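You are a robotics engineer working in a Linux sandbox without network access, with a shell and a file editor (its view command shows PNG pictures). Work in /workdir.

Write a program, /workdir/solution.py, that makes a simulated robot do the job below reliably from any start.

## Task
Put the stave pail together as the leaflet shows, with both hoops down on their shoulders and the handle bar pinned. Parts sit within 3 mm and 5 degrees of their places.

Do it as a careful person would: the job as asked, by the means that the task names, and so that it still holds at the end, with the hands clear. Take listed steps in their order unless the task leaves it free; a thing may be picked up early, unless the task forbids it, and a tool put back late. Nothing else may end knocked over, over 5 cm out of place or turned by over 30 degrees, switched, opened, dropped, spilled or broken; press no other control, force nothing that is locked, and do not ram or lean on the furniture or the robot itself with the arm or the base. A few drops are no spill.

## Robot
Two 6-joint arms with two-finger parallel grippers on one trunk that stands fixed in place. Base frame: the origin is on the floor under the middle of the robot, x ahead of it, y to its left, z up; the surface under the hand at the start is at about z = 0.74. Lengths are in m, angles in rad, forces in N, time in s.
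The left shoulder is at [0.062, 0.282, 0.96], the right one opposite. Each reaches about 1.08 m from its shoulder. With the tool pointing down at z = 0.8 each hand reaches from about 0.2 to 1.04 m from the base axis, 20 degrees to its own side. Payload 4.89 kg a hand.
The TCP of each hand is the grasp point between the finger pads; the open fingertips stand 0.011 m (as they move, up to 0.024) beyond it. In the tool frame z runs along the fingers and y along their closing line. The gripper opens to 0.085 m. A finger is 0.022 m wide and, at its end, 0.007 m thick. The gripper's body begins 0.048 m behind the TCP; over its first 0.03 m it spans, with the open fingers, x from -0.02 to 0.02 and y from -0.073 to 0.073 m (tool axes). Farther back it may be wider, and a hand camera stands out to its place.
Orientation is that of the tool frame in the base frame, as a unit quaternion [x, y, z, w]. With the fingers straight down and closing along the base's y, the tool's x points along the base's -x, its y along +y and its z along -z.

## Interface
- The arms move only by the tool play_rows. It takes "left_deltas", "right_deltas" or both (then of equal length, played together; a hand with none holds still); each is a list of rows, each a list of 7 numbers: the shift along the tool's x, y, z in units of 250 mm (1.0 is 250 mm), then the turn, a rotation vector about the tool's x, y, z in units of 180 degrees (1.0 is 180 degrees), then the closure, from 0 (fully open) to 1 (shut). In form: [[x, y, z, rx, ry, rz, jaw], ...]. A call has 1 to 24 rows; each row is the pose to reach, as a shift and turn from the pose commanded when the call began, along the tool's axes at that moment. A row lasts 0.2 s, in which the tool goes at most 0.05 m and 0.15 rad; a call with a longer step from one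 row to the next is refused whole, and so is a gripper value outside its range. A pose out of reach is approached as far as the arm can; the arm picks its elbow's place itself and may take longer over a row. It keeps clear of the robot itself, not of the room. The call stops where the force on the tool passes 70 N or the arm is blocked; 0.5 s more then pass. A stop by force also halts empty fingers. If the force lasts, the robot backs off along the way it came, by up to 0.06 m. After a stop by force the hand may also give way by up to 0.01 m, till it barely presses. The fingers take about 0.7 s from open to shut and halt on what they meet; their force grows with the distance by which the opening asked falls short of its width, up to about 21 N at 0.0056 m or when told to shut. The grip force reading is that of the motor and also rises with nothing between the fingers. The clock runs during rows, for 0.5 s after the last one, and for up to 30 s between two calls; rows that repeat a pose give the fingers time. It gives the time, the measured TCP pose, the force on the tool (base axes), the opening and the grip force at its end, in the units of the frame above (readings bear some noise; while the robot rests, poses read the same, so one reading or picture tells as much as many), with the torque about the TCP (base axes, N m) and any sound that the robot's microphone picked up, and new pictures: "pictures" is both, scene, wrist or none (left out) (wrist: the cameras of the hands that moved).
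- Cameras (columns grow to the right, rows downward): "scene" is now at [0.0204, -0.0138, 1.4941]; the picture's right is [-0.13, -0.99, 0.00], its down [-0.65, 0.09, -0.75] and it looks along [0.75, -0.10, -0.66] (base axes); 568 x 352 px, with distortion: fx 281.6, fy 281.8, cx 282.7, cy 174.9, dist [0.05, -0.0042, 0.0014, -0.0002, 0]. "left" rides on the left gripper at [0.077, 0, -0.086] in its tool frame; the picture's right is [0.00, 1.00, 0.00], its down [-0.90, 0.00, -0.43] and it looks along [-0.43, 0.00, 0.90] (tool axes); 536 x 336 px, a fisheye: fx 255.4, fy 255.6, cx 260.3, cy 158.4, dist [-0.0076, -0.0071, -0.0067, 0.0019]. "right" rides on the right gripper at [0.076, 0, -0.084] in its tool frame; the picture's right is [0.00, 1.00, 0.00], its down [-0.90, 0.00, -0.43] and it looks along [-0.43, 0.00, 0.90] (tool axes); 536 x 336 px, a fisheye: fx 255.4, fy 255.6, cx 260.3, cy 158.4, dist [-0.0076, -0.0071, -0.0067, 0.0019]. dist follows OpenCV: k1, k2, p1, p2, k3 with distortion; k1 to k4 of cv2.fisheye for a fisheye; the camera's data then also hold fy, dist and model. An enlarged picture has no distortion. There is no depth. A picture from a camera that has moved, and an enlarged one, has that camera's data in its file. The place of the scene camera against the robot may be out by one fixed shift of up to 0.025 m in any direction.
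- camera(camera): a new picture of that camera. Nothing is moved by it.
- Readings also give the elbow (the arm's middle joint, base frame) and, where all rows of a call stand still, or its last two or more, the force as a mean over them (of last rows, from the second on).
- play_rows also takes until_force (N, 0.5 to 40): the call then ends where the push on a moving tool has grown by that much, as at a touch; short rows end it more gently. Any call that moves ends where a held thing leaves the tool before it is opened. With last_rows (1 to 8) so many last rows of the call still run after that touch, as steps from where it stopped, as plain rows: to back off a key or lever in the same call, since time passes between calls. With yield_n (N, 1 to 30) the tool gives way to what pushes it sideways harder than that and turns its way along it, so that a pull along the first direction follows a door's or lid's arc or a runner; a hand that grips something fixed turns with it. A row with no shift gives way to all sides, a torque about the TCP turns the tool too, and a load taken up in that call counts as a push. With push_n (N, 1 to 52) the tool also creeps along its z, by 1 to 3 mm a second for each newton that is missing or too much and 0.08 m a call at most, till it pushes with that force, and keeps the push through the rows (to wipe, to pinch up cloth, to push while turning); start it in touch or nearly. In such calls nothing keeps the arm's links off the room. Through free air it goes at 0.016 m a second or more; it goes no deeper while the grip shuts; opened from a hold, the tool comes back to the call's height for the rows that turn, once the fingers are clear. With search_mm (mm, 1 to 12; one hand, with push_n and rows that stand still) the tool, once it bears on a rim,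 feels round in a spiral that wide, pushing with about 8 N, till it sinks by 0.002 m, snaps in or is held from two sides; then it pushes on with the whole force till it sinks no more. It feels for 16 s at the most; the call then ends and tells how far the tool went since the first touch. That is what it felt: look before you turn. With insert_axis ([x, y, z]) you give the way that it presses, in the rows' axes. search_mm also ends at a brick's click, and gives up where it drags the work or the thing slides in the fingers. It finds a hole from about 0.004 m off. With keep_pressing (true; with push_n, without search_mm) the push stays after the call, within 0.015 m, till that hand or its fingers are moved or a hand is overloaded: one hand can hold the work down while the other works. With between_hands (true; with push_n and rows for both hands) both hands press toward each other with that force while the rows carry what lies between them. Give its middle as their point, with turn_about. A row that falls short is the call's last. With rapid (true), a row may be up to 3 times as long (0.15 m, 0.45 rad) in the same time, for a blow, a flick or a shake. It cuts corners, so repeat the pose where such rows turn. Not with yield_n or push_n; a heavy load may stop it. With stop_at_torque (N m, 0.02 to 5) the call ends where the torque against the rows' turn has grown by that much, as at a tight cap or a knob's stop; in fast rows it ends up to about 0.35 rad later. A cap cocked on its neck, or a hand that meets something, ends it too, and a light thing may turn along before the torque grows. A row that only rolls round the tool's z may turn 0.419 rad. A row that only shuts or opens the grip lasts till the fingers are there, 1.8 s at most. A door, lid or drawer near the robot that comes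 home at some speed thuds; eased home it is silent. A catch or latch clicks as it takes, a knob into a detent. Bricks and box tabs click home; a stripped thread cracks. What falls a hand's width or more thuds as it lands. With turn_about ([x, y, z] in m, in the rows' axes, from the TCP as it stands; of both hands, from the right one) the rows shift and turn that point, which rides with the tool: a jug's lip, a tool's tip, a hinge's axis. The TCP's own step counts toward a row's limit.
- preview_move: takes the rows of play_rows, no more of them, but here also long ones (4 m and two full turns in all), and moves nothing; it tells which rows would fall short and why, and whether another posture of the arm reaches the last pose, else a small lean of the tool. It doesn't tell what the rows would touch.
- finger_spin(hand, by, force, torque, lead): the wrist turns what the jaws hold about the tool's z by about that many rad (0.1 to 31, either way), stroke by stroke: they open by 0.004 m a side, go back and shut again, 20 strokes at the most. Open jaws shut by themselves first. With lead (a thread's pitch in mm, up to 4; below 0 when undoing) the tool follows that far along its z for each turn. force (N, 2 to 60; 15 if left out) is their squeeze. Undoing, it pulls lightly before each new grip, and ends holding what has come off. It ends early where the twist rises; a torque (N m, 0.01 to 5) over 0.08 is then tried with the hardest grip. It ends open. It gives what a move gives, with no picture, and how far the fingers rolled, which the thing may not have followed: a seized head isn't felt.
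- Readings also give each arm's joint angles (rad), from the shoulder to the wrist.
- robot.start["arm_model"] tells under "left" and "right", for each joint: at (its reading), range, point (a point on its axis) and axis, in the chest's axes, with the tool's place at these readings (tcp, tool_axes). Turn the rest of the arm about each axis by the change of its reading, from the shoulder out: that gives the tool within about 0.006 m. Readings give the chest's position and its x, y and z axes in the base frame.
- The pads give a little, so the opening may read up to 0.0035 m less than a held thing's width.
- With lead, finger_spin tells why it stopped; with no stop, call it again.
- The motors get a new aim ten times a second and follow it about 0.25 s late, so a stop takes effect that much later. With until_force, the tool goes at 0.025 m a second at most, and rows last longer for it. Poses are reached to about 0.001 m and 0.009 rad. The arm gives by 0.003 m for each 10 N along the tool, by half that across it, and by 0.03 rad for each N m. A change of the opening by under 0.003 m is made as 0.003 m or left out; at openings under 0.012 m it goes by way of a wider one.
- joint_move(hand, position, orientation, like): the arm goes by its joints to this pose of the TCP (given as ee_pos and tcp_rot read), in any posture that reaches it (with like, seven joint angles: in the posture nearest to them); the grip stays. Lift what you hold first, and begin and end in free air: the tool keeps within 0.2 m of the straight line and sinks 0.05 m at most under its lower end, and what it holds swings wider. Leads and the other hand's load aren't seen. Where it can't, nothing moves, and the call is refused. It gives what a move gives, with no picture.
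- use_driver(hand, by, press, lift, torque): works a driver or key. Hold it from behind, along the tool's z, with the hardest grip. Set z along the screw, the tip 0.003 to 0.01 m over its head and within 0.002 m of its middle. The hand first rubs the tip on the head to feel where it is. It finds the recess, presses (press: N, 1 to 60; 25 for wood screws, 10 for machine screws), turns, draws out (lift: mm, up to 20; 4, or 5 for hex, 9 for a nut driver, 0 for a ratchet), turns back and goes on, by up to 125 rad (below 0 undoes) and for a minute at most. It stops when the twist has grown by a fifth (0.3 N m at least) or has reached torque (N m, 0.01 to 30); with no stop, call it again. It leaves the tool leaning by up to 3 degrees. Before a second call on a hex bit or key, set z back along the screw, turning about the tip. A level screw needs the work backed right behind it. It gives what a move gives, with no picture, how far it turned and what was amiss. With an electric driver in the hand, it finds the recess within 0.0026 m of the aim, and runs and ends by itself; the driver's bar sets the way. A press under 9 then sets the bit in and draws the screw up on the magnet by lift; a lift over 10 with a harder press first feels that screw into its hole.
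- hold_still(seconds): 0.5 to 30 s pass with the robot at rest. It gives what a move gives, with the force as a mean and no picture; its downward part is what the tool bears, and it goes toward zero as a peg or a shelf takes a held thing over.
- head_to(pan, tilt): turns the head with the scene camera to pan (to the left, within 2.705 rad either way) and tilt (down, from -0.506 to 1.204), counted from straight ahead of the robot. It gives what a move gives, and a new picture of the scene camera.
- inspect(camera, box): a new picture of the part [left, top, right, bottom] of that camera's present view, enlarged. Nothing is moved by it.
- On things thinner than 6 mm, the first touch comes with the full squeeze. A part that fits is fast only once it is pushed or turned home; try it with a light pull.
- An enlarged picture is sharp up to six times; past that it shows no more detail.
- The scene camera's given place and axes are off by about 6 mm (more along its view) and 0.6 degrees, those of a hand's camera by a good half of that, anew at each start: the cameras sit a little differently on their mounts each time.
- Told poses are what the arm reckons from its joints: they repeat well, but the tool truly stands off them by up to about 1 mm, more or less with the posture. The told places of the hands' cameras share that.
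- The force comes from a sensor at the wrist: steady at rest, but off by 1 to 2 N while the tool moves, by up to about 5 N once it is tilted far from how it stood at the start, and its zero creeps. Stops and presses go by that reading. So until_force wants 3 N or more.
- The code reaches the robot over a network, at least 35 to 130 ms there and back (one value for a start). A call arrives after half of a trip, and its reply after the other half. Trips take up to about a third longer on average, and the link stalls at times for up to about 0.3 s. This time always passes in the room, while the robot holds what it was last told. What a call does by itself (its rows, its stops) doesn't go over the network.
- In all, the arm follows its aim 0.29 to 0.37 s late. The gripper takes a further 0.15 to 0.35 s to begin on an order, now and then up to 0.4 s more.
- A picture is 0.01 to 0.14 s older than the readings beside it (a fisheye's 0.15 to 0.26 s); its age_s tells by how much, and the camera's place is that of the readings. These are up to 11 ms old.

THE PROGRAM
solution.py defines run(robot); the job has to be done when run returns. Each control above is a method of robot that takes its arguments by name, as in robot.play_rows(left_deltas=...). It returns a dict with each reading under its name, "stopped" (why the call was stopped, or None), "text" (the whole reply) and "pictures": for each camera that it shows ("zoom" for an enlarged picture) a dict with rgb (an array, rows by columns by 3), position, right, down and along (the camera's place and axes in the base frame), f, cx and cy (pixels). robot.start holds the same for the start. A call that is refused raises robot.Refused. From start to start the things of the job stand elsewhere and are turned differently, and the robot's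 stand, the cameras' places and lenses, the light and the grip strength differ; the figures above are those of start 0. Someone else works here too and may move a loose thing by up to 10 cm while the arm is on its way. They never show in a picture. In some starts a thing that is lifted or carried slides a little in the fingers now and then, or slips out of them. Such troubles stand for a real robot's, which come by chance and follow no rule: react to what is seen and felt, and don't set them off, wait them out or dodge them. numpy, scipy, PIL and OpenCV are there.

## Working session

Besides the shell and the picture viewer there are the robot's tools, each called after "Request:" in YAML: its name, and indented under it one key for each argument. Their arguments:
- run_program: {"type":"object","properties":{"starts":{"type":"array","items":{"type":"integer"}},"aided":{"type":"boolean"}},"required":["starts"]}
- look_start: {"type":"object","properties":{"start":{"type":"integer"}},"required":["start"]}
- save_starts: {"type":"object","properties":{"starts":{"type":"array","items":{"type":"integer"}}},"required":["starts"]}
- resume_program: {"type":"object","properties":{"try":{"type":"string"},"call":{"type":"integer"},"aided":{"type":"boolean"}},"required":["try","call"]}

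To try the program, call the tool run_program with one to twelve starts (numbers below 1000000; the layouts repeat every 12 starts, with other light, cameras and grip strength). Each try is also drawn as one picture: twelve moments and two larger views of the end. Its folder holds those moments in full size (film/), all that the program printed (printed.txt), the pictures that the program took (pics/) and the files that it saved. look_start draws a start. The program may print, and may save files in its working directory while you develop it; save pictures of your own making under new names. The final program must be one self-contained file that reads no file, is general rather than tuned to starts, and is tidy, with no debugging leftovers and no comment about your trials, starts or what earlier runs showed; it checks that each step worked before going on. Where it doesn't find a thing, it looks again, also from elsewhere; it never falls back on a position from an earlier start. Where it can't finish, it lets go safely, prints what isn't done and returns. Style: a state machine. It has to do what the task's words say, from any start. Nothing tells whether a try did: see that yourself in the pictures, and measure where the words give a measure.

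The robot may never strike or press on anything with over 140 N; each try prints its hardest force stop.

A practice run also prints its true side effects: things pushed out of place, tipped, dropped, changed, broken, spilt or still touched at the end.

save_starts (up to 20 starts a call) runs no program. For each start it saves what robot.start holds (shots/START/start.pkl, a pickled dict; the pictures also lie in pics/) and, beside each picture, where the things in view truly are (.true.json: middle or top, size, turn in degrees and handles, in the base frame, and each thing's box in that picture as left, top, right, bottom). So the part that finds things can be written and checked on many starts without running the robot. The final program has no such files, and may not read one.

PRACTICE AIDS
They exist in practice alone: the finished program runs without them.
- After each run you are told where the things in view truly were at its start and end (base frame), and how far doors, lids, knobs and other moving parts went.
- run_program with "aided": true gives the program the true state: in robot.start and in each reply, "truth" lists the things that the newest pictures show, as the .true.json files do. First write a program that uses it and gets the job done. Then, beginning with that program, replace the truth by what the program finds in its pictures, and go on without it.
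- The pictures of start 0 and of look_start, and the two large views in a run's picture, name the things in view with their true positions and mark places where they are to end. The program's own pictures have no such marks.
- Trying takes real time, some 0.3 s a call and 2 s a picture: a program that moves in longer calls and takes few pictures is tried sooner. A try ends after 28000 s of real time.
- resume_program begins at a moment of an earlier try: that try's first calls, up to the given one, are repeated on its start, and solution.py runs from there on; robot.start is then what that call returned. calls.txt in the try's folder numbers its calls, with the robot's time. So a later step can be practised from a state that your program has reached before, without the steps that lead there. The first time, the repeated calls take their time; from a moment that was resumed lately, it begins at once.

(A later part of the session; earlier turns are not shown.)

View /workdir/v/a.png

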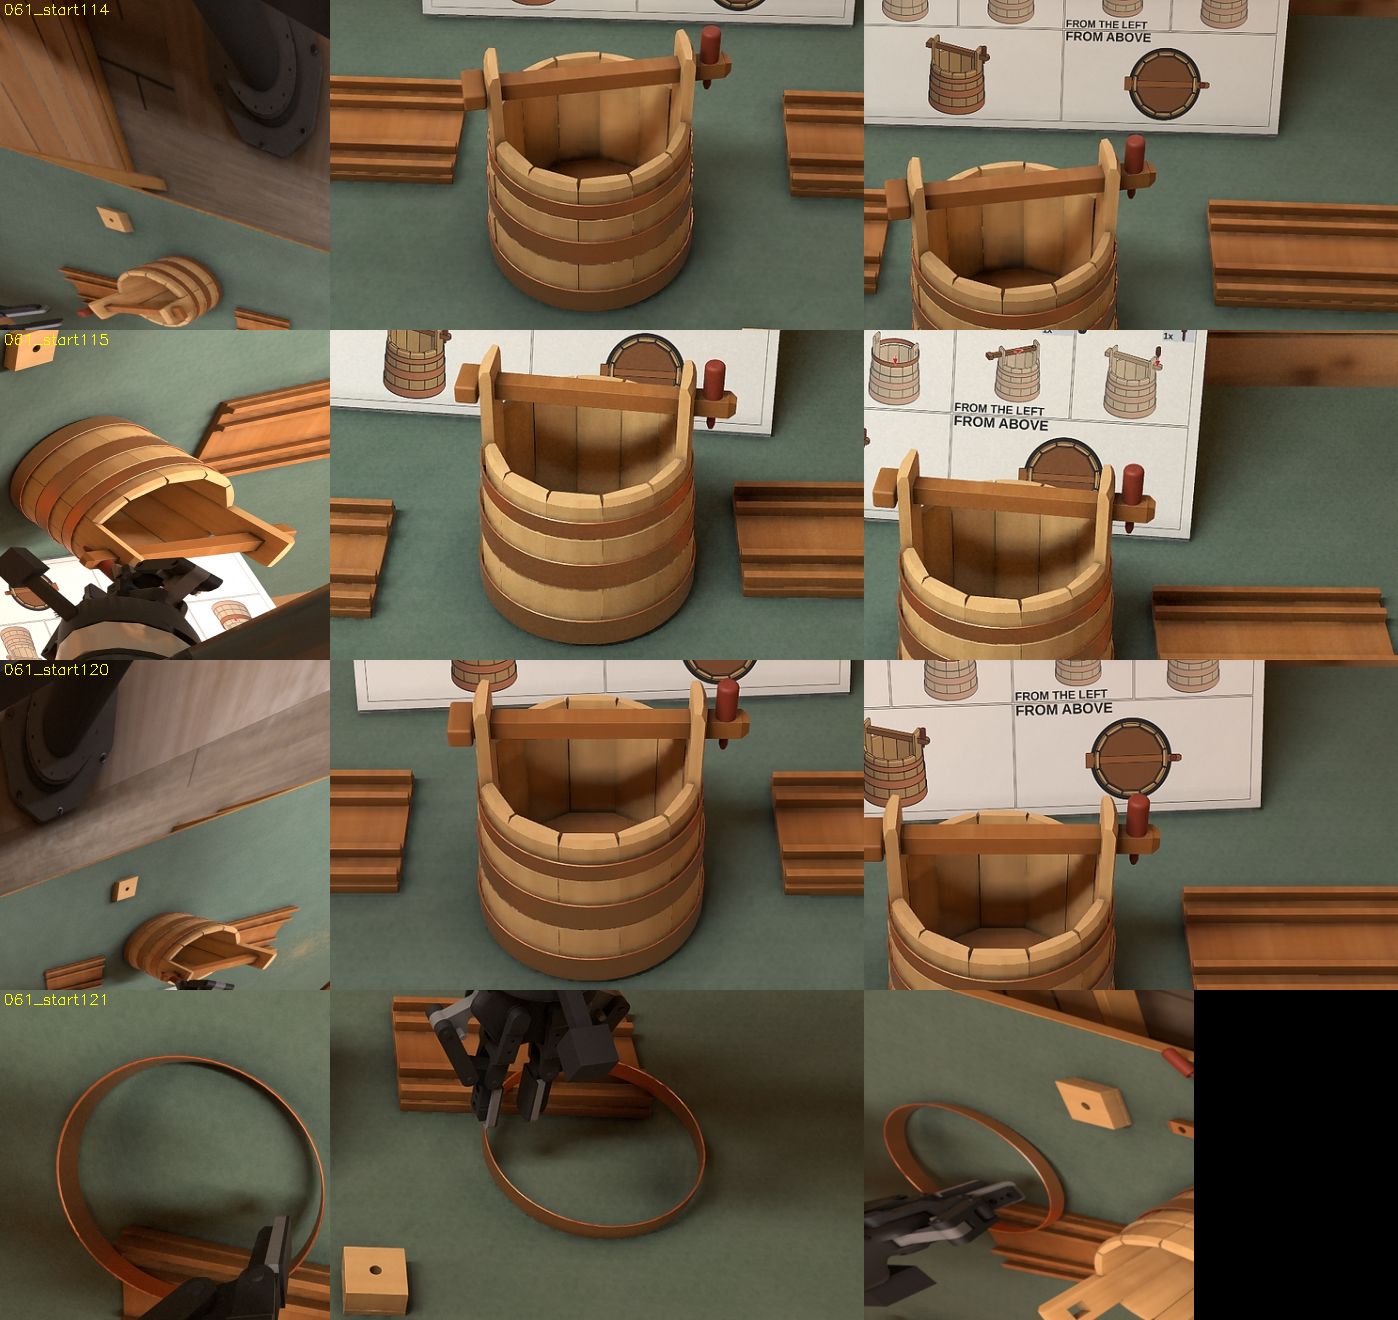

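```bash
cd /workdir; cat src/g_find.py
```

```text
from f_grasp import *  # dev

# ----------------------------------------------------- finding what is there

class Grid:
    """Square cells over a rectangle of the table, into which pictures are swept at a chosen height."""

    def __init__(self, rectangle, step):
        self.low, self.step = rectangle[0], step
        blocks = np.ceil((rectangle[1] - rectangle[0]) / step / 8).astype(int)
        self.size = tuple(8 * blocks)
        self.coarse = self.points(8 * np.moveaxis(np.indices(blocks + 2), 0, -1) - 4.5, 0.0)

    def points(self, cells, z):
        xy = self.low + self.step * np.asarray(cells)
        return np.concatenate([xy, z + 0 * xy[..., :1]], -1)

    def cells(self, pts):
        cells = np.round((pts[..., :2] - self.low) / self.step).astype(int)
        return tuple(np.clip(cells, 0, np.subtract(self.size, 1)).T)

    def pixels(self, view, z):
        return cv2.resize(view.project(self.coarse + z * EZ).astype(np.float32), None, fx=8, fy=8)[8:-8, 8:-8]

    def sweep(self, view, image, z):
        return cv2.remap(image, self.pixels(view, z), None, cv2.INTER_LINEAR)


def find_table(views, z):
    """The rectangle of the green top, as its least and greatest x and y."""
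    grid = Grid(np.array([[0.2, -1.0], [1.5, 1.0]]), 5 * MM)
    green = sum(grid.sweep(v, np.minimum(colours(v)[..., TABLE], unmasked(v)), z) / 255 for v in views)
    seen = sum(grid.sweep(v, unmasked(v), z) / 255 for v in views)
    top = cv2.morphologyEx((green > 0.3 * seen + 0.1).astype(np.uint8), cv2.MORPH_OPEN, np.ones((5, 5)))
    labels, _ = ndimage.label(cv2.dilate(top, np.ones((9, 9))))
    cells = np.argwhere((labels == np.bincount(labels[top > 0], minlength=2).argmax()) & (top > 0))
    if len(cells) < 8000:
        raise Trouble("the table is not in sight")
    return grid.points(np.percentile(cells, [0.1, 99.9], axis=0), z)[:, :2]


@cached
def edge_image(view):
    """Per pixel, in 127ths: how clearly an edge runs there, as a vector at twice the angle of its normal."""
    channels = contrast(view).astype(np.float32) / 128
    gx, gy = cv2.Sobel(channels, -1, 1, 0), cv2.Sobel(channels, -1, 0, 1)
    xx, yy, xy = (gx * gx).sum(2), (gy * gy).sum(2), (gx * gy).sum(2)
    size = np.sqrt(xx + yy) + 1e-3
    clear = ramp(size, 0.7, 3) * ramp(size / cv2.dilate(size, np.ones((3, 3))), 0.55, 0.9)
    return (127 * cv2.merge([xx - yy, 2 * xy]) * (clear / size ** 2)[..., None]).astype(np.int8)


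class Layer:
    """The level edges and a tint on which the views agree, within a range of heights."""

    def __init__(self, grid, views, heights, known, tint):
        self.grid = grid
        sums = np.zeros((len(heights),) + grid.size + (4,), np.float32)
        for view in views:
            free = cv2.erode(unmasked(view) * (1 - silhouette(view, known)), np.ones((5, 5))) / np.float32(255)
            image = np.dstack([edge_image(view) / np.float32(127), tint(colours(view)) / np.float32(255), free])
            image[..., :3] *= free[..., None]
            along = np.gradient(grid.pixels(view, heights[0]), axis=0).view(np.complex64)
            back = np.conj(along / (np.abs(along) + 1e-9)) ** 2
            for total, z in zip(sums, heights):
                swept = grid.sweep(view, image, z)
                swept.view(np.complex64)[..., :1] *= back
                total += swept
        sums /= sums[..., 3:] + 2
        best = np.hypot(sums[..., 0], sums[..., 1]).argmax(0)
        self.edges = np.take_along_axis(sums, best[None, ..., None], 0)[0, ..., :2].copy()
        self.height = np.asarray(heights)[best]
        self.tint = sums[..., 2].max(0)

    def matches(self, outline, turns, count, tinted=False):
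        """Where an outline, given as a closed line of points, lies on the edges: (merit, flat pose), best first."""
        step = self.grid.step
        reach = math.ceil(np.linalg.norm(outline, axis=1).max() / step) + 1
        ends = np.vstack([outline, outline[:1]]) @ [1, 1j] / step
        sides = [np.linspace(a, b, math.ceil(2 * abs(b - a)), endpoint=False) for a, b in zip(ends, ends[1:])]
        line = np.concatenate(sides)
        along = np.conj(np.gradient(line))
        edges = np.pad(self.edges, ((reach, reach), (reach, reach), (0, 0)))
        merit, angle = np.zeros(self.grid.size), np.zeros(self.grid.size)
        for turn in turns:
            spin = np.exp(1j * turn)
            cells = np.round((line * spin).view(float).reshape(-1, 2)).astype(int) + reach
            template = np.zeros((2 * reach + 1,) * 2 + (2,), np.float32)
            normals = -(along / np.abs(along) / spin) ** 2 / len(line)
            np.add.at(template, tuple(cells.T), normals.view(float).reshape(-1, 2))
            found = cv2.matchTemplate(edges, template, cv2.TM_CCORR)
            if tinted:
                inside = cv2.fillConvexPoly(np.zeros(template.shape[:2], np.float32), cv2.convexHull(cells[:, ::-1]), 1)
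                found *= 0.15 + 0.85 * cv2.filter2D(self.tint, -1, inside / inside.sum())
            angle[found > merit] = turn
            merit = np.maximum(merit, found)
        peaks = np.argwhere((merit == ndimage.maximum_filter(merit, 11)) & (merit > 0.04))
        peaks = sorted(map(tuple, peaks), key=lambda cell: -merit[cell])[:count]
        return [(merit[cell], pose(self.grid.points(cell, 0.0), rot(angle[cell] * EZ))) for cell in peaks]

    def level(self, flat, outline):
        """The height of the edges under an outline."""
        cells = self.grid.cells(apply(flat, layers(*[(outline * [t, 1], 0) for t in np.linspace(0.1, 0.9, 9)])))
        return np.average(self.height[cells], weights=(self.edges[cells] ** 2).sum(1) + 1e-6)


def rectangle(length, width):
    return np.array([[-1, -1], [1, -1], [1, 1], [-1, 1]]) * [length / 2, width / 2]


def pale(classes):
    return classes[..., PALE]


def pine(classes):
    return np.minimum(classes[..., WOOD], classes[..., PALE])


def paper(classes):
    return 255 - np.maximum(classes[..., WOOD], classes[..., TABLE])


def red(classes):
    return classes[..., RED]


def nearest_views(thing, views, count=10):
    showing = [v for v in views if sample(unmasked(v), v.project(thing.middle[None]))[0] > 250]
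    return sorted(showing, key=lambda v: np.linalg.norm(v.pose[:3, 3] - thing.middle))[:count]


def core(thing):
    """Points well inside a thing that is all of one piece."""
    shape = thing.shape
    return apply(thing.T, shape.middle + 0.6 * (shape.sparse[::3] - shape.middle))


def crown(stave):
    """Points inside the top of a stave."""
    heights = STAVE_LENGTH[stave.kind] - np.array([5, 9, 13]) * MM
    return apply(stave.T, cuboid(np.linspace(-11, 11, 5) * MM, (5 * MM,), heights))


def share(points, views, colour):
    """How much of what lies at the points shows this class of colour."""
    pixels = [(v, v.project(points)) for v in views]
    shown = [sample(colours(v), px)[sample(unmasked(v), px) > 250, colour] for v, px in pixels]
    return np.concatenate(shown + [[0]]).mean() / 255


def clashes(thing, others):
    close = [o for o in others if np.linalg.norm(o.middle - thing.middle) < o.shape.radius + thing.shape.radius]
    return any((o.shape.depths(apply(inv(o.T), core(thing))).min(1) < 0).mean() > 0.15 for o in close)


def turned_over(thing):
    """The thing in the poses that look much like its own."""
    about_middle = lambda turn: thing.T @ pose(thing.shape.middle, rot(turn)) @ pose(-thing.shape.middle)
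    if thing.kind in STAVE_LENGTH:
        return [thing.at(about_middle(math.pi * axis)) for axis in (EX, EY, EZ)]
    if thing.kind == "bottom":
        return [thing.at(about_middle(side * FACET / 3 * EZ)) for side in (1, -1)]
    return []


COUNTS = {"bottom": 1, "wide": 1, "narrow": 1, "short": 10, "long": 2, "bar": 1, "pin": 1,
          "rack": 2, "block": 1, "leaflet": 1}
FAINT, SEEN, SURE, CERTAIN = 0.25, 0.4, 0.52, 0.6


def freedom(world, thing):
    """How a thing may differ from its pose. One that rests on the table is put exactly there and can only slide."""
    stave = thing.kind in STAVE_LENGTH
    if thing.kind == "pin" and abs(thing.T[2, 2]) < 0.15:
        level = frame(thing.T[:3, 2] * [1, 1, 0], EZ)
    elif stave and thing.T[2, 1] > math.cos(0.015):
        level = laid_flat(world, thing)[:3, :3]
    elif tilt_of(thing.T) < 0.015:
        level = rot(yaw_of(thing.T) * EZ)
    else:
        return FREE
    thing.T = centred(thing.kind, thing.middle, level).T
    height = thing.skin[:, 2].min() - (world.ground(thing.middle) if stave else world.table_z)
    if height > 4 * MM:
        return UPRIGHT
    thing.T = shifted(thing.T, -height * EZ)
    return FLAT


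def right_way_round(world, thing, views, others):
    """The likeliest of the poses that look much alike; one that rests flat is likelier than one that doesn't."""
    guesses = [thing.at(thing.T)] + turned_over(thing)
    guesses += [g.at(laid_flat(world, g)) for g in guesses if g.kind in STAVE_LENGTH and g.T[2, 1] > 0.92]

    def merit(guess):
        spread = freedom(world, guess)
        fit(guess, views, others, COARSE[1:], spread)
        sunk = max(0.0, world.table_z - 1.5 * MM - guess.skin[:, 2].min())
        return likeness(guess, views, others) - 15 * sunk + 0.05 * (spread == FLAT)

    return max(guesses, key=merit)


def hoop_on(bottom, kind, views, others):
    """The best fit of a hoop that has caught at any height on the staves."""
    guesses = [Thing(kind, shifted(bottom.T, z * EZ)) for z in np.arange(HOOP_Z[kind], STAVE_TOP + 7 * MM, 7 * MM)]
    return max(guesses, key=lambda guess: fit(guess, views, others, COARSE, (0.002, 0.002, 0.01, 0.1, 0.1, 1e-6)))


class Survey:
    """Brings the world up to date with a set of views. The things in `joined` can only move as one."""

    def __init__(self, world, views, joined=()):
        self.world, self.views, self.joined = world, views, joined
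        self.grid = Grid(world.table + [[0.005, 0.05], [-0.04, -0.05]], 2.5 * MM)

    def update(self):
        for step in (self.find_pail, self.drop_gone, self.find_furniture, self.calibrate, self.find_standing_staves,
                     self.calibrate, self.find_rings, self.find_lying_staves, self.find_small_things, self.find_pin,
                     self.find_leaning_staves, self.calibrate, self.review, self.note_clutter):
            step()

    def unknowns(self):
        joined = [t for t in self.joined if t in self.world.things]
        loose = [Unknown([t], freedom(self.world, t)) for t in self.world.things if t not in joined]
        return loose + [Unknown(joined, FLAT)] if joined else loose

    def share(self, thing, colour, points=core):
        return share(points(thing), nearest_views(thing, self.views), colour)

    def is_there(self, thing):
        judge(thing, outlines(thing, nearest_views(thing, self.views), self.world.things))
        if thing.kind in STAVE_LENGTH and thing in self.joined:
            return thing.visible < 60 or self.share(thing, PALE, crown) > 0.65
        least = SURE if thing.kind in SLENDER and thing not in self.joined else FAINT
        return thing.visible < 60 or thing.score > least

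    def find_pail(self):
        """If the joined things are not where they were, look for them as one wherever a rim shows."""
        def guess(T):
            group = [t.at(T @ inv(self.joined[0].T) @ t.T) for t in self.joined]
            adjust([Unknown(group, FLAT)], nearest_views(group[0], self.views, 6), reaches=COARSE)
            return group

        if len(self.joined) > 1:
            start = self.joined[0].T
            groups = [guess(start)]
            if borne_out(groups[0]) < SEEN:
                rims = self.layer(range(5, 30, 5), (), paper).matches(polygon(RIM - MM, 48), [0], 30)
                places = [pose([*T[:2, 3], start[2, 3]], start[:3, :3]) for _, T in rims]
                places = [T for T in places if gap(T, start)[0] < 0.13][:3]
                groups += [guess(T @ turned(yaw * EZ)) for T in places for yaw in degrees(0, 8, 16, 24)]
            best = max(groups, key=borne_out)
            for thing, found in zip(self.joined, best if borne_out(best) > SEEN else ()):
                thing.T = found.T

    def drop_gone(self):
        self.calibrate()
        self.world.things = list(filter(self.is_there, self.world.things))

    def missing(self, *kinds):
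        return sum(COUNTS[kind] - len(self.world.of_kind(kind)) for kind in kinds)

    def wanted(self, *kinds):
        """How many more of these kinds are looked for: the missing ones, and better finds for the doubtful ones."""
        doubtful = [t for t in self.world.of_kind(*kinds) if t.score < CERTAIN and t not in self.joined]
        return self.missing(*kinds) + len(doubtful)

    def layer(self, heights, known, tint):
        return Layer(self.grid, self.views, self.world.table_z + np.array(heights) * MM, known, tint)

    def standing(self, kind, flat, height=0.0):
        return Thing(kind, shifted(flat, (self.world.table_z + height) * EZ))

    def best(self, guesses, spread=FREE, reaches=COARSE):
        """Fit each guess to the pictures and give the one that they bear out best."""
        views = nearest_views(guesses[0], self.views)
        for guess in guesses:
            fit(guess, views, self.world.things, reaches, spread)
        return max(guesses, key=lambda guess: guess.score)

    def right_way_round(self, thing):
        return right_way_round(self.world, thing, nearest_views(thing, self.views), self.world.things)

    def admit(self, finds, least=SEEN):
        things = self.world.things
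        for thing in sorted(finds, key=lambda t: -t.score - t.shape.radius * 3):
            if thing.score > least and self.wanted(thing.kind) and not clashes(thing, things):
                things.append(thing)
                if self.missing(thing.kind) < 0:
                    things.remove(min(set(self.world.of_kind(thing.kind)) - set(self.joined), key=lambda t: t.score))

    def find_furniture(self):
        layer = self.layer(range(5, 30, 5), self.world.things, paper)
        front = rectangle(0.04, LEAFLET[0]) + [0.02, 0]
        found = layer.matches(front, np.radians(range(-40, 41, 2)), 3 * self.missing("leaflet"), True)
        self.admit([self.best([self.standing("leaflet", T)], FLAT, (20, 15, 10, 6, 4, 3)) for _, T in found], FAINT)
        found = layer.matches(rectangle(*2 * RACK[:2]), np.radians(range(0, 180, 5)), 3 * self.missing("rack"))
        self.admit([self.best([self.standing("rack", T)], FLAT) for _, T in found], FAINT)

    def find_rings(self):
        layer = self.layer(range(5, 30, 5), self.world.of_kind("bottom", *HOOPS, *STAVE_LENGTH), paper)
        kinds = [kind for kind in ("bottom", *HOOPS) if self.missing(kind)]
        yaws = {kind: (0,) if kind in HOOPS else (0, 0.17, 0.35) for kind in kinds}
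        rings = [self.best([self.standing(kind, T @ turned(yaw * EZ)) for yaw in yaws[kind]], FLAT)
                 for _, T in layer.matches(polygon(0.08, 48), [0], len(kinds) + 1) for kind in kinds]
        for ring in sorted(rings, key=lambda t: -t.score):
            hollow = self.share(ring, TABLE) > 0.15
            apart = all(gap(ring.T, other.T)[0] > 0.03 for other in self.world.of_kind("bottom", *HOOPS))
            if apart and hollow == (ring.kind in HOOPS) and ring.score > FAINT and self.missing(ring.kind):
                self.world.things.append(ring)
        for kind in HOOPS if len(self.joined) > FACETS else []:
            if self.missing(kind):
                bottom = self.joined[0]
                self.admit([hoop_on(bottom, kind, nearest_views(bottom, self.views), self.world.things)])

    def find_standing_staves(self):
        finds, top = [], rectangle(0.038, 0.009)
        for kind, length in STAVE_LENGTH.items():
            layer = self.layer(length / MM + np.array([-2, 2.5, 7]), self.world.of_kind(*STAVE_LENGTH), pine)
            for _, T in layer.matches(top, np.radians(range(0, 180, 15)), 6 * self.wanted(kind), True):
                foot = np.clip(layer.level(T, top) + 2 * MM - length - self.world.table_z, 0, FLOOR)
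                guesses = [self.standing(kind, T @ turned(a * EZ) @ pose(-5 * MM * EY), foot) for a in (0, math.pi)]
                if share(core(guesses[0]), self.views, WOOD) > 0.75:
                    finds.append(self.best(guesses, UPRIGHT))
        self.admit(finds)

    def find_lying_staves(self):
        layer = self.layer(range(5, 50, 5), self.world.of_kind("leaflet", *STAVE_LENGTH), pale)
        finds = []
        rolls_by_width = {0.039: (0,), 0.029: (-45, 45), 0.018: (-105, -75)}
        for kind, (width, rolls) in itertools.product(STAVE_LENGTH, rolls_by_width.items()):
            outline = rectangle(STAVE_LENGTH[kind], width)
            for _, T in layer.matches(outline, np.radians(range(0, 180, 4)), 2 * self.wanted(kind), True):
                middle = T[:3, 3] + layer.level(T, outline) * EZ
                lying = T[:3, :3] @ frame(EX, EY)
                guesses = [centred(kind, middle, lying @ rot(roll * EZ)) for roll in np.radians(rolls)]
                if any(self.share(guesses[0], colour) > 0.75 for colour in (WOOD, PALE)):
                    finds.append(self.best(guesses))
        finds = [self.right_way_round(t) for t in finds if t.score > 0.3 and self.share(t, PALE) > 0.72]
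        self.admit(finds, SURE)

    def find_small_things(self):
        layer = self.layer(range(5, 30, 5), self.world.things, red)
        h, head = BAR_SIDE / 2, 15 * MM
        side = np.array([[-BAR_END, head], [BAR_NECK, head], [BAR_NECK, h], [BAR_END, h]])
        outline = np.vstack([side, side[::-1] * [1, -1]])
        found = layer.matches(outline, np.radians(range(0, 360, 4)), 3 * self.missing("bar"))
        self.admit([self.best([self.standing("bar", T @ turned(a * EZ), h) for a in (0, math.pi)]) for _, T in found])
        outline = rectangle(2 * BLOCK[0], 2 * BLOCK[0])
        found = layer.matches(outline, np.radians(range(0, 90, 10)), 3 * self.missing("block"))
        self.admit([self.best([self.standing("block", T)], FLAT) for _, T in found])

    def find_pin(self):
        layer = self.layer(range(5, 55, 8), self.world.of_kind("leaflet"), red)
        redness = cv2.blur(layer.tint, (5, 5))
        spot = self.grid.points(np.unravel_index(redness.argmax(), redness.shape), self.world.table_z)
        head = (PIN_SHAFT + PIN_HEAD / 2) * EZ
        lying = [frame(heading(a), EZ) for a in np.arange(12) * math.pi / 6]
        guesses = [Thing("pin", pose(spot + PIN_HEAD_R * EZ - R @ head, R)) for R in lying] + [Thing("pin", pose(spot))]
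        self.admit([self.best(guesses, (0.01, 0.01, 0.004, 0.1, 0.1, 0.4))])

    def leftovers(self):
        """Clouds of points that no view sees through and that the known things don't account for."""
        world, leaflets = self.world, self.world.of_kind("leaflet")
        grid, heights = Grid(world.table + [[0.01], [-0.02]], 5 * MM), world.table_z + np.arange(7, 200, 5) * MM
        votes = np.zeros((len(heights),) + grid.size + (3,), np.float32)
        for view in self.views:
            seen = unmasked(view)
            ground = view.on_plane(np.dstack(np.indices(seen.shape)[::-1]), world.table_z)[..., :2]
            over_table = np.all((ground > world.table[0] + 0.01) & (ground < world.table[1] - 0.01), -1)
            classes, on_leaflet = colours(view), silhouette(view, leaflets)
            solid = np.maximum(classes[..., [WOOD, RED]].max(2), pale(classes) * (1 - on_leaflet))
            odd = np.where(on_leaflet, pine(classes), solid * over_table)
            odd *= 1 - cv2.dilate(silhouette(view, [t for t in world.things if t not in leaflets]), np.ones((5, 5)))
            image = np.minimum(np.dstack([255 - cv2.dilate(solid, np.ones((3, 3))), odd, seen]), seen[..., None])
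            for total, z in zip(votes, heights):
                total += grid.sweep(view, image, z)
        clear, odd, seen = np.moveaxis(votes, -1, 0)
        solid = (clear < 0.08 * seen) & (odd > 0.2 * seen + 255)
        cells = np.argwhere(solid)
        points = grid.points(cells[:, 1:], heights[cells[:, :1]])
        for leaflet in leaflets:
            solid[tuple(cells.T)] = leaflet.shape.depths(apply(inv(leaflet.T), points))[:, 0] > 6 * MM
        labels = ndimage.label(solid)[0][tuple(cells.T)]
        clouds = [points[labels == k] for k, size in enumerate(np.bincount(labels)) if k and size > 50]
        return [cloud for cloud in clouds if cloud[:, 2].min() < world.table_z + 0.05]

    def find_leaning_staves(self):
        finds = []
        for cloud in self.leftovers() if self.wanted(*STAVE_LENGTH) else []:
            centre = cloud.mean(0)
            along, across, _ = np.linalg.svd(cloud - centre, full_matrices=False)[2]
            along *= math.copysign(1, along[2])
            low, high = np.percentile((cloud - centre) @ along, [1, 99])
            for kind, length in STAVE_LENGTH.items():
                if self.wanted(kind) and high - low > 0.05:
                    middles = (low + length / 2, (low + high) / 2, high - length / 2)
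                    guesses = [centred(kind, centre + t * along, frame(along, across) @ rot(roll * EZ))
                               for t in middles for roll in (0, 0.8, 1.6, 2.4)]
                    finds.append(self.right_way_round(self.best(guesses, reaches=(14, 10) + COARSE)))
        self.admit(finds, SURE)

    def calibrate(self):
        """Fit all things and the cameras' mounts together."""
        adjust(self.unknowns(), self.views, reaches=(6, 4, 3, 2, 1.5, 1.5), camera="mount")

    def review(self):
        """Settle which way round each thing is, now that all that hides it is known."""
        things = self.world.things
        adjust(self.unknowns(), self.views, (), FINE, "jitter")
        for k, thing in enumerate(things):
            if thing not in self.joined:
                others = things[:k] + things[k + 1:]
                thing.T = right_way_round(self.world, thing, nearest_views(thing, self.views, 14), others).T
                freedom(self.world, thing)

    def note_clutter(self):
        points = np.vstack(self.leftovers() + [np.zeros((0, 3))])
        for leaflet in self.world.of_kind("leaflet"):
            points = points[leaflet.shape.depths(apply(inv(leaflet.T), points))[:, 0] > 0.035]
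        self.world.clutter = thinned(points, 8 * MM)


def place_camera(world, views, reaches, offsets=((0, 0, 0),)):
    """Find a camera's mount from the known things, setting out from each of the offsets."""
    mount, tries = views[0].mount, []
    start = mount.T
    for offset in offsets:
        mount.T = shifted(start, offset)
        scores = adjust([Unknown(world.things, FIXED)], views, reaches=reaches, camera="mount")
        tries.append((np.mean(scores), mount.T))
    mount.T = max(tries, key=lambda pair: pair[0])[1]
```

```bash
cd /workdir; sed -n 1,420p src/h_job.py
```

```text
from g_find import *  # dev

# --------------------------------------------------------------------- pail

LONG_SLOTS, FAR_SLOTS, NEAR_SLOTS = (0, 6), (7, 8, 9, 10, 11), (1, 2, 3, 4, 5)
STEPS = [("long", LONG_SLOTS), ("short", FAR_SLOTS), ("short", NEAR_SLOTS),
         ("wide", ("wide",)), ("narrow", ("narrow",)), ("bar", ("bar",)), ("pin", ("pin",))]
NAMES = {"bottom": "bottom", "short": "short stave", "long": "long stave", "wide": "wide hoop", "narrow": "narrow hoop",
         "bar": "handle bar", "pin": "pin"}
BAR_Y, BAR_PLAY = -5.3 * MM, 1.6 * MM                # the bar's place, and from there on till its head bears


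class Pail:
    """The bottom and the parts put on it so far. The bottom's y points to the left long stave."""

    def __init__(self, bottom):
        bottom.T = pose(bottom.T[:3, 3], rot(wrap(yaw_of(bottom.T), FACET) * EZ))
        self.bottom = bottom
        self.parts = {}

    def take_stock(self, world):
        """Count as fitted just those things that are at a place in the pail."""
        self.parts = {}
        for kind, slots in STEPS[:-1]:
            for slot, thing in itertools.product(slots, world.of_kind(kind)):
                off = thing.middle - apply(self.place(slot), thing.shape.middle)
                near = np.linalg.norm(off * [1, 1, 0.1 if kind in HOOPS else 1]) < 8 * MM
                if near and (kind not in STAVE_LENGTH or gap(thing.T, self.place(slot))[1] < 0.2):
                    self.parts[slot] = thing
        for pin in world.of_kind("pin") if "bar" in self.parts else []:
            if gap(pin.T, self.place("pin"))[0] < 5 * MM:
                self.parts["pin"] = pin

    def imagined(self, world, shift, last):
        """The world without its loose parts, and with the pail moved by the shift and built up to the last kind."""
        steps = STEPS[:1 + max(k for k, (kind, _) in enumerate(STEPS) if kind == last)]
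        built = [Thing(kind, shifted(self.place(slot), shift))
                 for kind, slots in steps for slot in slots if slot != "pin"]
        return world.changed(world.of_kind(*NAMES), built + [self.bottom.at(shifted(self.bottom.T, shift))])

    @property
    def between_steps(self):
        return len(self.parts) in itertools.accumulate(len(slots) for _, slots in STEPS)

    @property
    def members(self):
        return [self.bottom, *self.parts.values()]

    @property
    def points(self):
        return np.vstack([t.skin[::60] for t in self.members])

    def landmarks(self, kind):
        """What a hand's camera should take in to line up a part of this kind."""
        if kind in STAVE_LENGTH:
            return self.bottom.skin[::200]
        if kind == "pin":
            return apply(self.parts["bar"].T, cuboid((0.03, BAR_END), (-0.02, 0.02), (0,)))
        tops = layers((polygon(STAVE_RADII[2], FACETS), STAVE_TOP), (polygon(STAVE_RADII[2], 2, math.pi / 2), 0.19))
        return apply(self.bottom.T, tops)

    def next_step(self):
        for kind, slots in STEPS:
            free = [slot for slot in slots if slot not in self.parts]
            if free:
                return kind, free
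        return None, []

    def place(self, slot):
        """Where the part for a slot is to end."""
        T = self.bottom.T
        if slot in HOOPS:
            return T @ pose(HOOP_Z[slot] * EZ)
        if slot == "bar":
            return T @ pose([0, BAR_Y, FLOOR + EYE_Z], rot(-math.pi / 2 * EZ))
        if slot == "pin":
            return pose(apply(self.parts["bar"].T, BAR_HOLE * EX) + (BAR_SIDE / 2 - PIN_SHAFT) * EZ, T[:3, :3])
        return T @ turned(slot * FACET * EZ) @ pose([0, APOTHEM + 0.4 * MM, FLOOR])

    @property
    def staves(self):
        return {slot: part for slot, part in self.parts.items() if part.kind in STAVE_LENGTH}

    @property
    def hoops(self):
        return {slot: part for slot, part in self.parts.items() if part.kind in HOOPS}

    def stray(self, slot):
        """How far a part is from its place: at its middle, or about half of that at a stave's top or a hoop's rim."""
        part, place = self.parts[slot], self.place(slot)
        middle = part.middle - apply(place, part.shape.middle)
        if part.kind in HOOPS:
            tilt = abs(wrap(tilt_of(part.T), math.pi))
            return max(abs(middle[2]), 0.55 * (abs(middle[2]) + HOOPS[slot][0] * tilt))
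        if part.kind == "bar":
            return np.linalg.norm(middle[:2])
        top = middle + (part.T - place)[:3, 2] * part.shape.middle[2]
        return max(np.linalg.norm(middle), 0.55 * np.linalg.norm(top))

    @property
    def unknowns(self):
        """The pail may have been nudged as a whole, and the bar may have slid in it."""
        bar = [part for part in self.members if part.kind == "bar"]
        return [Unknown(group, NUDGED) for group in ([part for part in self.members if part not in bar], bar) if group]

    def shortfall(self, bar):
        """How far the bar has yet to go lengthwise to be at its place."""
        return -(inv(self.place("bar")) @ bar.T)[0, 3]

    def bar_pose(self):
        """The bar's place, in line with the holes as they now stand."""
        T = self.place("bar")
        left, right = (apply(self.parts[slot].T, np.array([0, 5 * MM, EYE_Z])) for slot in LONG_SLOTS)
        along = unit(right - left)
        return pose(left + along * (along @ (T[:3, 3] - left)), frame(along, T[:3, 2])[:, [2, 1, 0]] * [1, -1, 1])

    def stave_seats(self, slot, free):
        T = self.place(slot)
        hover = T @ pose(19 * MM * EZ)
        beside = [self.parts.get((slot + side) % FACETS) for side in (1, -1)]
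        cost = 3.0 * (all(beside) and len(free) > 1) + 1.0 * (not any(p and p.kind == "long" for p in beside))
        cost += 0.7 * (not any(beside))
        starts = [(hover @ pose([0, 0.025, 0.006]), 0.4), (hover @ pose(0.115 * EZ), 0.8)]
        if not any(beside):
            starts.append((hover @ pose(0.012 * EZ), 0.0))
        for side, part in zip((1, -1), beside):
            if any(beside) and not part:
                starts.append((self.place(slot + 0.5 * side) @ pose(0.027 * EZ), 0.0))
        return [Seat(slot, [start, hover, T], cost + extra) for start, extra in starts]

    def seats(self, kind, free):
        if kind in STAVE_LENGTH:
            return [seat for slot in free for seat in self.stave_seats(slot, free)]
        T = self.place(kind)
        if kind == "bar":
            travel = BAR_END - BAR_Y + BAR_PLAY + STAVE_RADII[2]
            ends = [T @ pose(BAR_PLAY * EX, rot(roll * EX)) for roll in (0, math.pi)]
            return [Seat(kind, [end @ pose(-(travel + back) * EX) for back in (0.015, 0.004)] + [end]) for end in ends]
        ends = [T @ turned(k * math.pi / 12 * EZ) for k in range(24)]
        if kind == "pin":
            return [Seat(kind, [shifted(end, (PIN_SHAFT + up) * EZ) for up in (0.02, 0.004)] + [end]) for end in ends]
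        height = HOOPS[kind][1]
        heights = [FLOOR + STAVE_LENGTH["long"] + 0.012, STAVE_TOP + 0.004, STAVE_TOP + 0.0035 + PINCH[kind] - height]
        ends += [end @ pose(height * EZ, rot(math.pi * EX)) for end in ends]
        return [Seat(kind, [shifted(end, (z - HOOP_Z[kind]) * EZ) for z in heights]) for end in ends]


# ------------------------------------------------------------- state machine

IN_HAND = (0.004, 0.0005, 0.004, 0.02, 0.08, 0.02)
LYING = (0.004, 0.004, 0.001, 0.01, 0.01, 0.08)
NUDGED = (0.004, 0.004, 1e-6, 1e-6, 1e-6, 0.03)
LEANING = (0.001, 0.0005, 0.0003, 0.04, 0.012, 0.02)
RESTING = (0.001, 0.001, 0.001, 0.004, 0.004, 0.001)
ASTRAY, SLID, ASKEW = 2.0 * MM, 2.3 * MM, 3.0 * MM
RETRIES, SETBACKS, MENDINGS, CLEARINGS, MOST_STATES = 5, 8, 8, 20, 700
PROBES = np.array([0, 0, -1.3, 1.3, -2.6, 2.6]) * MM

# From where a hand's camera surveys the table: ahead of its middle, to the hand's side of it, yaw and tilt.
LOOKOUTS = [(-0.30, 0.40, 0, 0), (-0.30, 0.10, 0, 0), (-0.12, 0.02, 0, 0), (-0.08, 0.24, 0, 0.1),
            (-0.08, 0.45, 0, 0.1), (0.06, 0.38, 0, 0.1), (0.04, 0.16, 0, 0.15), (-0.02, 0.10, 1.3, 0),
            (-0.22, 0.10, 1.3, 0), (0.0, 0.30, 2.6, 0), (-0.20, 0.42, -1.5, 0), (0.04, 0.42, -1.5, 0),
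            (0.0, 0.18, -1.5, 0)]
TALLEST = 0.26


class Job:
    """Each state is a method that does one step and gives the next state."""

    def __init__(self, robot):
        self.rig, self.world, self.pail = Rig(robot), World(), None
        self.arm = self.rig.arms[0]
        self.plan = self.slot = self.way = self.helper = self.after_parking = None
        self.retries = self.catches = self.setbacks = self.mendings = self.clearings = self.progress = 0

    def run(self):
        state = self.survey
        for _ in range(MOST_STATES):
            try:
                state = state()
            except (Trouble, ValueError, cv2.error, self.rig.robot.Refused) as trouble:
                state = self.setback(state, trouble)
            if not state:
                return
        self.abandon()

    def setback(self, state, trouble):
        print(f"{state.__name__}: {trouble}")
        self.setbacks += 1
        return self.recover if self.setbacks < SETBACKS + 4 else self.abandon

    def retry(self, reason):
        """Back the load out the way it came, to line it up anew."""
        self.retries += 1
        if self.retries > RETRIES:
            raise Trouble(reason)
        print(f"Once more: {reason}")
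        arm, other = self.arm, self.rig.other(self.arm)
        if arm.trail:
            self.rig.withdraw(arm, *arm.trail[::-1])
        if other.load:
            self.release(other)
            self.make_room(arm)
        return self.carry

    # ---- moving

    def space(self, arm):
        return Space(self.world, [arm.load], self.rig.other(arm))

    def travel(self, arm, goal):
        if max(gap(arm.T, goal)) > 0.002:
            arm.trail = []
            self.rig.run(arm, Route(self.space(arm), arm, goal).rows())
        arm.trail = []

    def make_room(self, arm):
        other = self.rig.other(arm)
        self.travel(other, home_pose(other))

    def go_home(self):
        for arm in sorted(self.rig.arms, key=lambda arm: -arm.T[2, 3]):
            self.travel(arm, home_pose(arm))

    def stand_off(self, arm, T, direction, distances):
        """The first pose along a direction that is well clear of the things, else the farthest that can be had."""
        space, best = self.space(arm), shifted(T, distances[0] * direction)
        carried = apply(arm.grip, arm.load.shape.sparse) if arm.load else None
        width = arm.width if arm.load else arm.opening
        before = -math.inf
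        for distance in distances:
            goal = shifted(T, distance * direction)
            clearance = space.gaps(arm.kin, arm.joints(goal), width, carried)[0][0]
            if not arm.reaches(goal) or clearance < min(before - MM, 5 * MM):
                break
            best, before = goal, clearance
            if clearance > 0.016:
                break
        return best

    def grasp(self, arm, thing, grasp):
        T, opening = thing.T @ grasp.T, arm.opening
        self.rig.slide(arm, backed(T, gap(arm.T, T)[0]), backed(T, 0.022))
        if self.rig.feel(arm, T, force=6):
            raise Trouble(f"the fingers met something on the way to the {NAMES[thing.kind]}")
        self.rig.set_jaws(arm, grasp.width - 8 * MM if grasp.width > 0.025 else 0.0)
        if abs(arm.width - grasp.width) > 3 * MM:
            self.rig.set_jaws(arm, opening)
            raise Trouble(f"the fingers did not close on the {NAMES[thing.kind]}")
        arm.load, arm.grip, arm.opening = thing, inv(grasp.T), 0.0

    def release(self, arm, play=RELEASE):
        arm.load = None
        self.rig.set_jaws(arm, arm.width + play)
        self.rig.withdraw(arm, self.stand_off(arm, arm.T, -arm.T[:3, 2], (0.04, 0.06, 0.09, 0.12)))

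    def take_hold(self, hold):
        """Grip a part where it stands."""
        arm, part = hold.arm, hold.thing
        arm.opening = hold.opening
        T = part.T @ hold.grasp.T
        self.travel(arm, self.stand_off(arm, T, -T[:3, 2], (0.04, 0.08, 0.12)))
        if part in self.pail.members:
            self.measure_pail(self.look(arm, part.skin[::20], self.pail.points))
        else:
            self.measure_loose(arm, part)
        self.grasp(arm, part, hold.grasp)

    def take_both(self, *wanted):
        """Grip two parts, each given with its grasps. Gives the hands in that order, or none if there is no way."""
        holds = [plan_holds(self.world, self.rig.arms, part, grasps) for part, grasps in wanted]
        pairs = sorted(itertools.product(*holds), key=lambda pair: pair[0].cost + pair[1].cost)
        for first, second in pairs:
            if first.stance.leaves_room(second.arm, second.stance.T, OPEN, 0.012):
                self.make_room(first.arm)
                self.take_hold(first)
                self.take_hold(second)
                return [first.arm, second.arm]
        return []

    def set_upright(self, arm):
        slot = next(slot for slot, part in self.pail.parts.items() if part is arm.load)
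        self.rig.feel(arm, arm.holding(self.pail.place(slot)), force=12)

    # ---- looking

    def tour(self, aside):
        """Pictures from above, by each hand in turn. Until they are read, all the room below counts as filled."""
        world, views = self.world, []
        lid = min(world.table_z + TALLEST, min(arm.T[2, 3] for arm in self.rig.arms) - 0.04)
        world.clutter = layers((lattice(world.table, 0.012), lid))
        for arm in self.rig.arms:
            self.make_room(arm)
            arm.opening = OPEN
            for ahead, out, yaw, tilt in LOOKOUTS:
                x, y = world.table.mean(0) + [ahead + aside, (out + aside) * arm.kin.sign]
                R = rot((yaw + 10 * aside) * arm.kin.sign * EZ) @ rot(-tilt * EY) @ DOWN
                T = pose([x, y, world.table_z + TALLEST + 0.08], R)
                if arm.reaches(T) and self.space(arm).gaps(arm.kin, arm.joints(T), OPEN)[0][0] > 0.015:
                    self.travel(arm, T)
                    views.append(self.rig.picture(arm.side))
        self.go_home()
        return views

    def look(self, arm, points, context=np.zeros((0, 3))):
        """Enlarged views of the points from all cameras; the far ones take in the context too."""
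        rig, wide = self.rig, np.vstack([points, context])
        return rig.zoom(arm.side, points) + rig.zoom("scene", wide) + rig.zoom(rig.other(arm).side, wide)

    def measure_loose(self, arm, thing):
        world = self.world
        views, others = self.look(arm, thing.skin[::20]), [t for t in world.things if t is not thing]
        spread = np.minimum(LYING, freedom(world, thing))
        adjust([Unknown([thing], spread)], views, others, camera="jitter")
        other_way = right_way_round(world, thing, views, others)
        if gap(other_way.T, thing.T)[1] > 1 or freedom(world, other_way) == FLAT != freedom(world, thing):
            thing.T, thing.score = other_way.T, other_way.score
        if thing.score < SEEN:
            raise Trouble(f"the {NAMES[thing.kind]} is not where it should be")
        if thing.kind in ("bar", "pin"):
            fit_lengthwise(thing, views, others, spread)

    def held(self, arm):
        return Unknown([arm.load], IN_HAND, arm.T @ pose(0.01 * EZ))

    def find_load(self, arm, views):
        """Find how the load lies in the hand, even if it has turned or slid there. Tells whether it is seen."""
        load, pads = arm.load, arm.T @ pose(0.01 * EZ)
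        guesses = [load.at(load.T)]
        slips = [pose(z * EZ, rot(turn * EY)) for z in (0, 0.008) for turn in degrees(0, 7, 17, 32, 52)]
        slips += [turned(turn * axis) for axis in (EX, EZ) for turn in (0.3, -0.3)]
        others = [t for t in self.world.things if t is not load]
        if fit(guesses[0], views, others, COARSE[1:], IN_HAND, pads) < SURE + 0.1:
            guesses += [load.at(pads @ slip @ inv(pads) @ load.T) for slip in slips]
            for guess in guesses[1:]:
                fit(guess, views, others, COARSE, IN_HAND, pads)
        best = max(guesses, key=lambda guess: guess.score * guess.visible / (guess.visible + 20))
        if best.score > 0.3:
            load.T = best.T
            if load.kind in ("bar", "pin"):
                fit_lengthwise(load, views, others, IN_HAND, pads)
            arm.grip = inv(arm.T) @ load.T
        return best.score > 0.3

    def measure_load(self, arm, with_pail=False):
        """Find how the load lies in the hand, and where the pail stands against it."""
        load, pail = arm.load, self.pail
        if with_pail:
            views = self.look(arm, np.vstack([load.skin[::20], pail.landmarks(load.kind)]), pail.points)
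        else:
            views = self.look(arm, load.skin[::20])
        seen = self.find_load(arm, views)
        if with_pail:
            adjust([Unknown(pail.members, NUDGED)], views, self.world.things, (6, 4, 2.5))
        adjust([self.held(arm)] + (pail.unknowns if with_pail else []), views, self.world.things, FINE, "jitter")
        arm.grip = inv(arm.T) @ load.T
        if load.visible > 20 and not (seen and load.score > SEEN):
            raise Trouble(f"the {NAMES[load.kind]} is not seen in the hand")
        if with_pail and borne_out(pail.members) < FAINT:
            raise Trouble("the pail is not where it should be")

    def measure_bar(self):
        """Find the held bar, the stave that the other hand braces, and the rest of the pail."""
        arm, stave = self.arm, self.rig.other(self.arm).load
        views = self.look(arm, np.vstack([arm.load.skin[::20], stave.skin[::40]]), self.pail.points)
        if not self.find_load(arm, views):
            raise Trouble("the handle bar is not seen in the hand")
        rest = [t for t in self.pail.members if t is not stave]
        unknowns = [self.held(arm), Unknown([stave], LEANING, stave.T), Unknown(rest, NUDGED)]
        adjust(unknowns, views, self.world.things, FINE, "jitter")
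        for hand in self.rig.arms:
            hand.grip = inv(hand.T) @ hand.load.T

    def is_down(self):
        load = self.arm.load
        off = load.middle - apply(self.pail.place(self.slot), load.shape.middle)
        return off[2] < 2.5 * MM and np.linalg.norm(off) < 5 * MM

    def measure_pail(self, views):
        """Find the pail, and then each of its parts by itself."""
        pail, things = self.pail, self.world.things
        adjust([Unknown(pail.members, NUDGED)], views, things, COARSE[1:], "jitter")
        if borne_out(pail.members) < FAINT:
            raise Trouble("the pail is not where it should be")
        for slot, stave in pail.staves.items():
            tries = []
            for lean in (0, 0.03, 0.06, 0.09, -0.02):
                stave.T = pail.place(slot) @ turned(lean * EX)
                tries.append((fit(stave, views, things, FINE, LEANING, stave.T) - 2 * abs(lean), stave.T))
            stave.T = max(tries, key=lambda pair: pair[0])[1]
        for hoop in pail.hoops.values():
            hoop.T = pail.place(hoop.kind)
            if fit(hoop, views, things, FINE, RESTING) < SURE:
                caught = hoop_on(pail.bottom, hoop.kind, views, [t for t in things if t is not hoop])
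                hoop.T = caught.T if caught.score > hoop.score + 0.1 else hoop.T
        if "bar" in pail.parts:
            fit_lengthwise(pail.parts["bar"], views, things, FREE)
        if "pin" in pail.parts:
            pin = pail.parts["pin"]
            pin.T = shifted(pin.T, (pail.place("pin") - pin.T)[:3, 3] * [1, 1, 0])
        unknowns = [Unknown([t], LEANING, t.T) for t in pail.staves.values()]
        unknowns += [Unknown([t], RESTING if t.kind in HOOPS else FREE)
                     for t in pail.parts.values() if t.kind not in STAVE_LENGTH]
        adjust(unknowns + [Unknown([pail.bottom], FIXED)], views, things, FINE[1:], "jitter")

    # ---- planning

    def loose(self, *kinds):
        return [t for t in self.world.of_kind(*kinds) if t not in self.pail.members]

    def seats(self):
        kind, free = self.pail.next_step()
        seats = self.pail.seats(kind, free)
        if kind == "bar":
            holds = plan_holds(self.world, self.rig.arms, self.pail.parts[0], brace_grasps())
            seats = [Seat(kind, seat.way, hold.cost, hold) for seat in seats for hold in holds]
        if kind == "pin":
            eye, hole = self.rig.lens("scene").pose[:3, 3], apply(self.pail.place("pin"), PIN_SHAFT * EZ)
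            sight = np.vstack([np.linspace(hole + up * EZ, eye, 150) for up in (0.0, 0.03)])
            seats = [Seat(kind, seat.way, sight=sight) for seat in seats]
```

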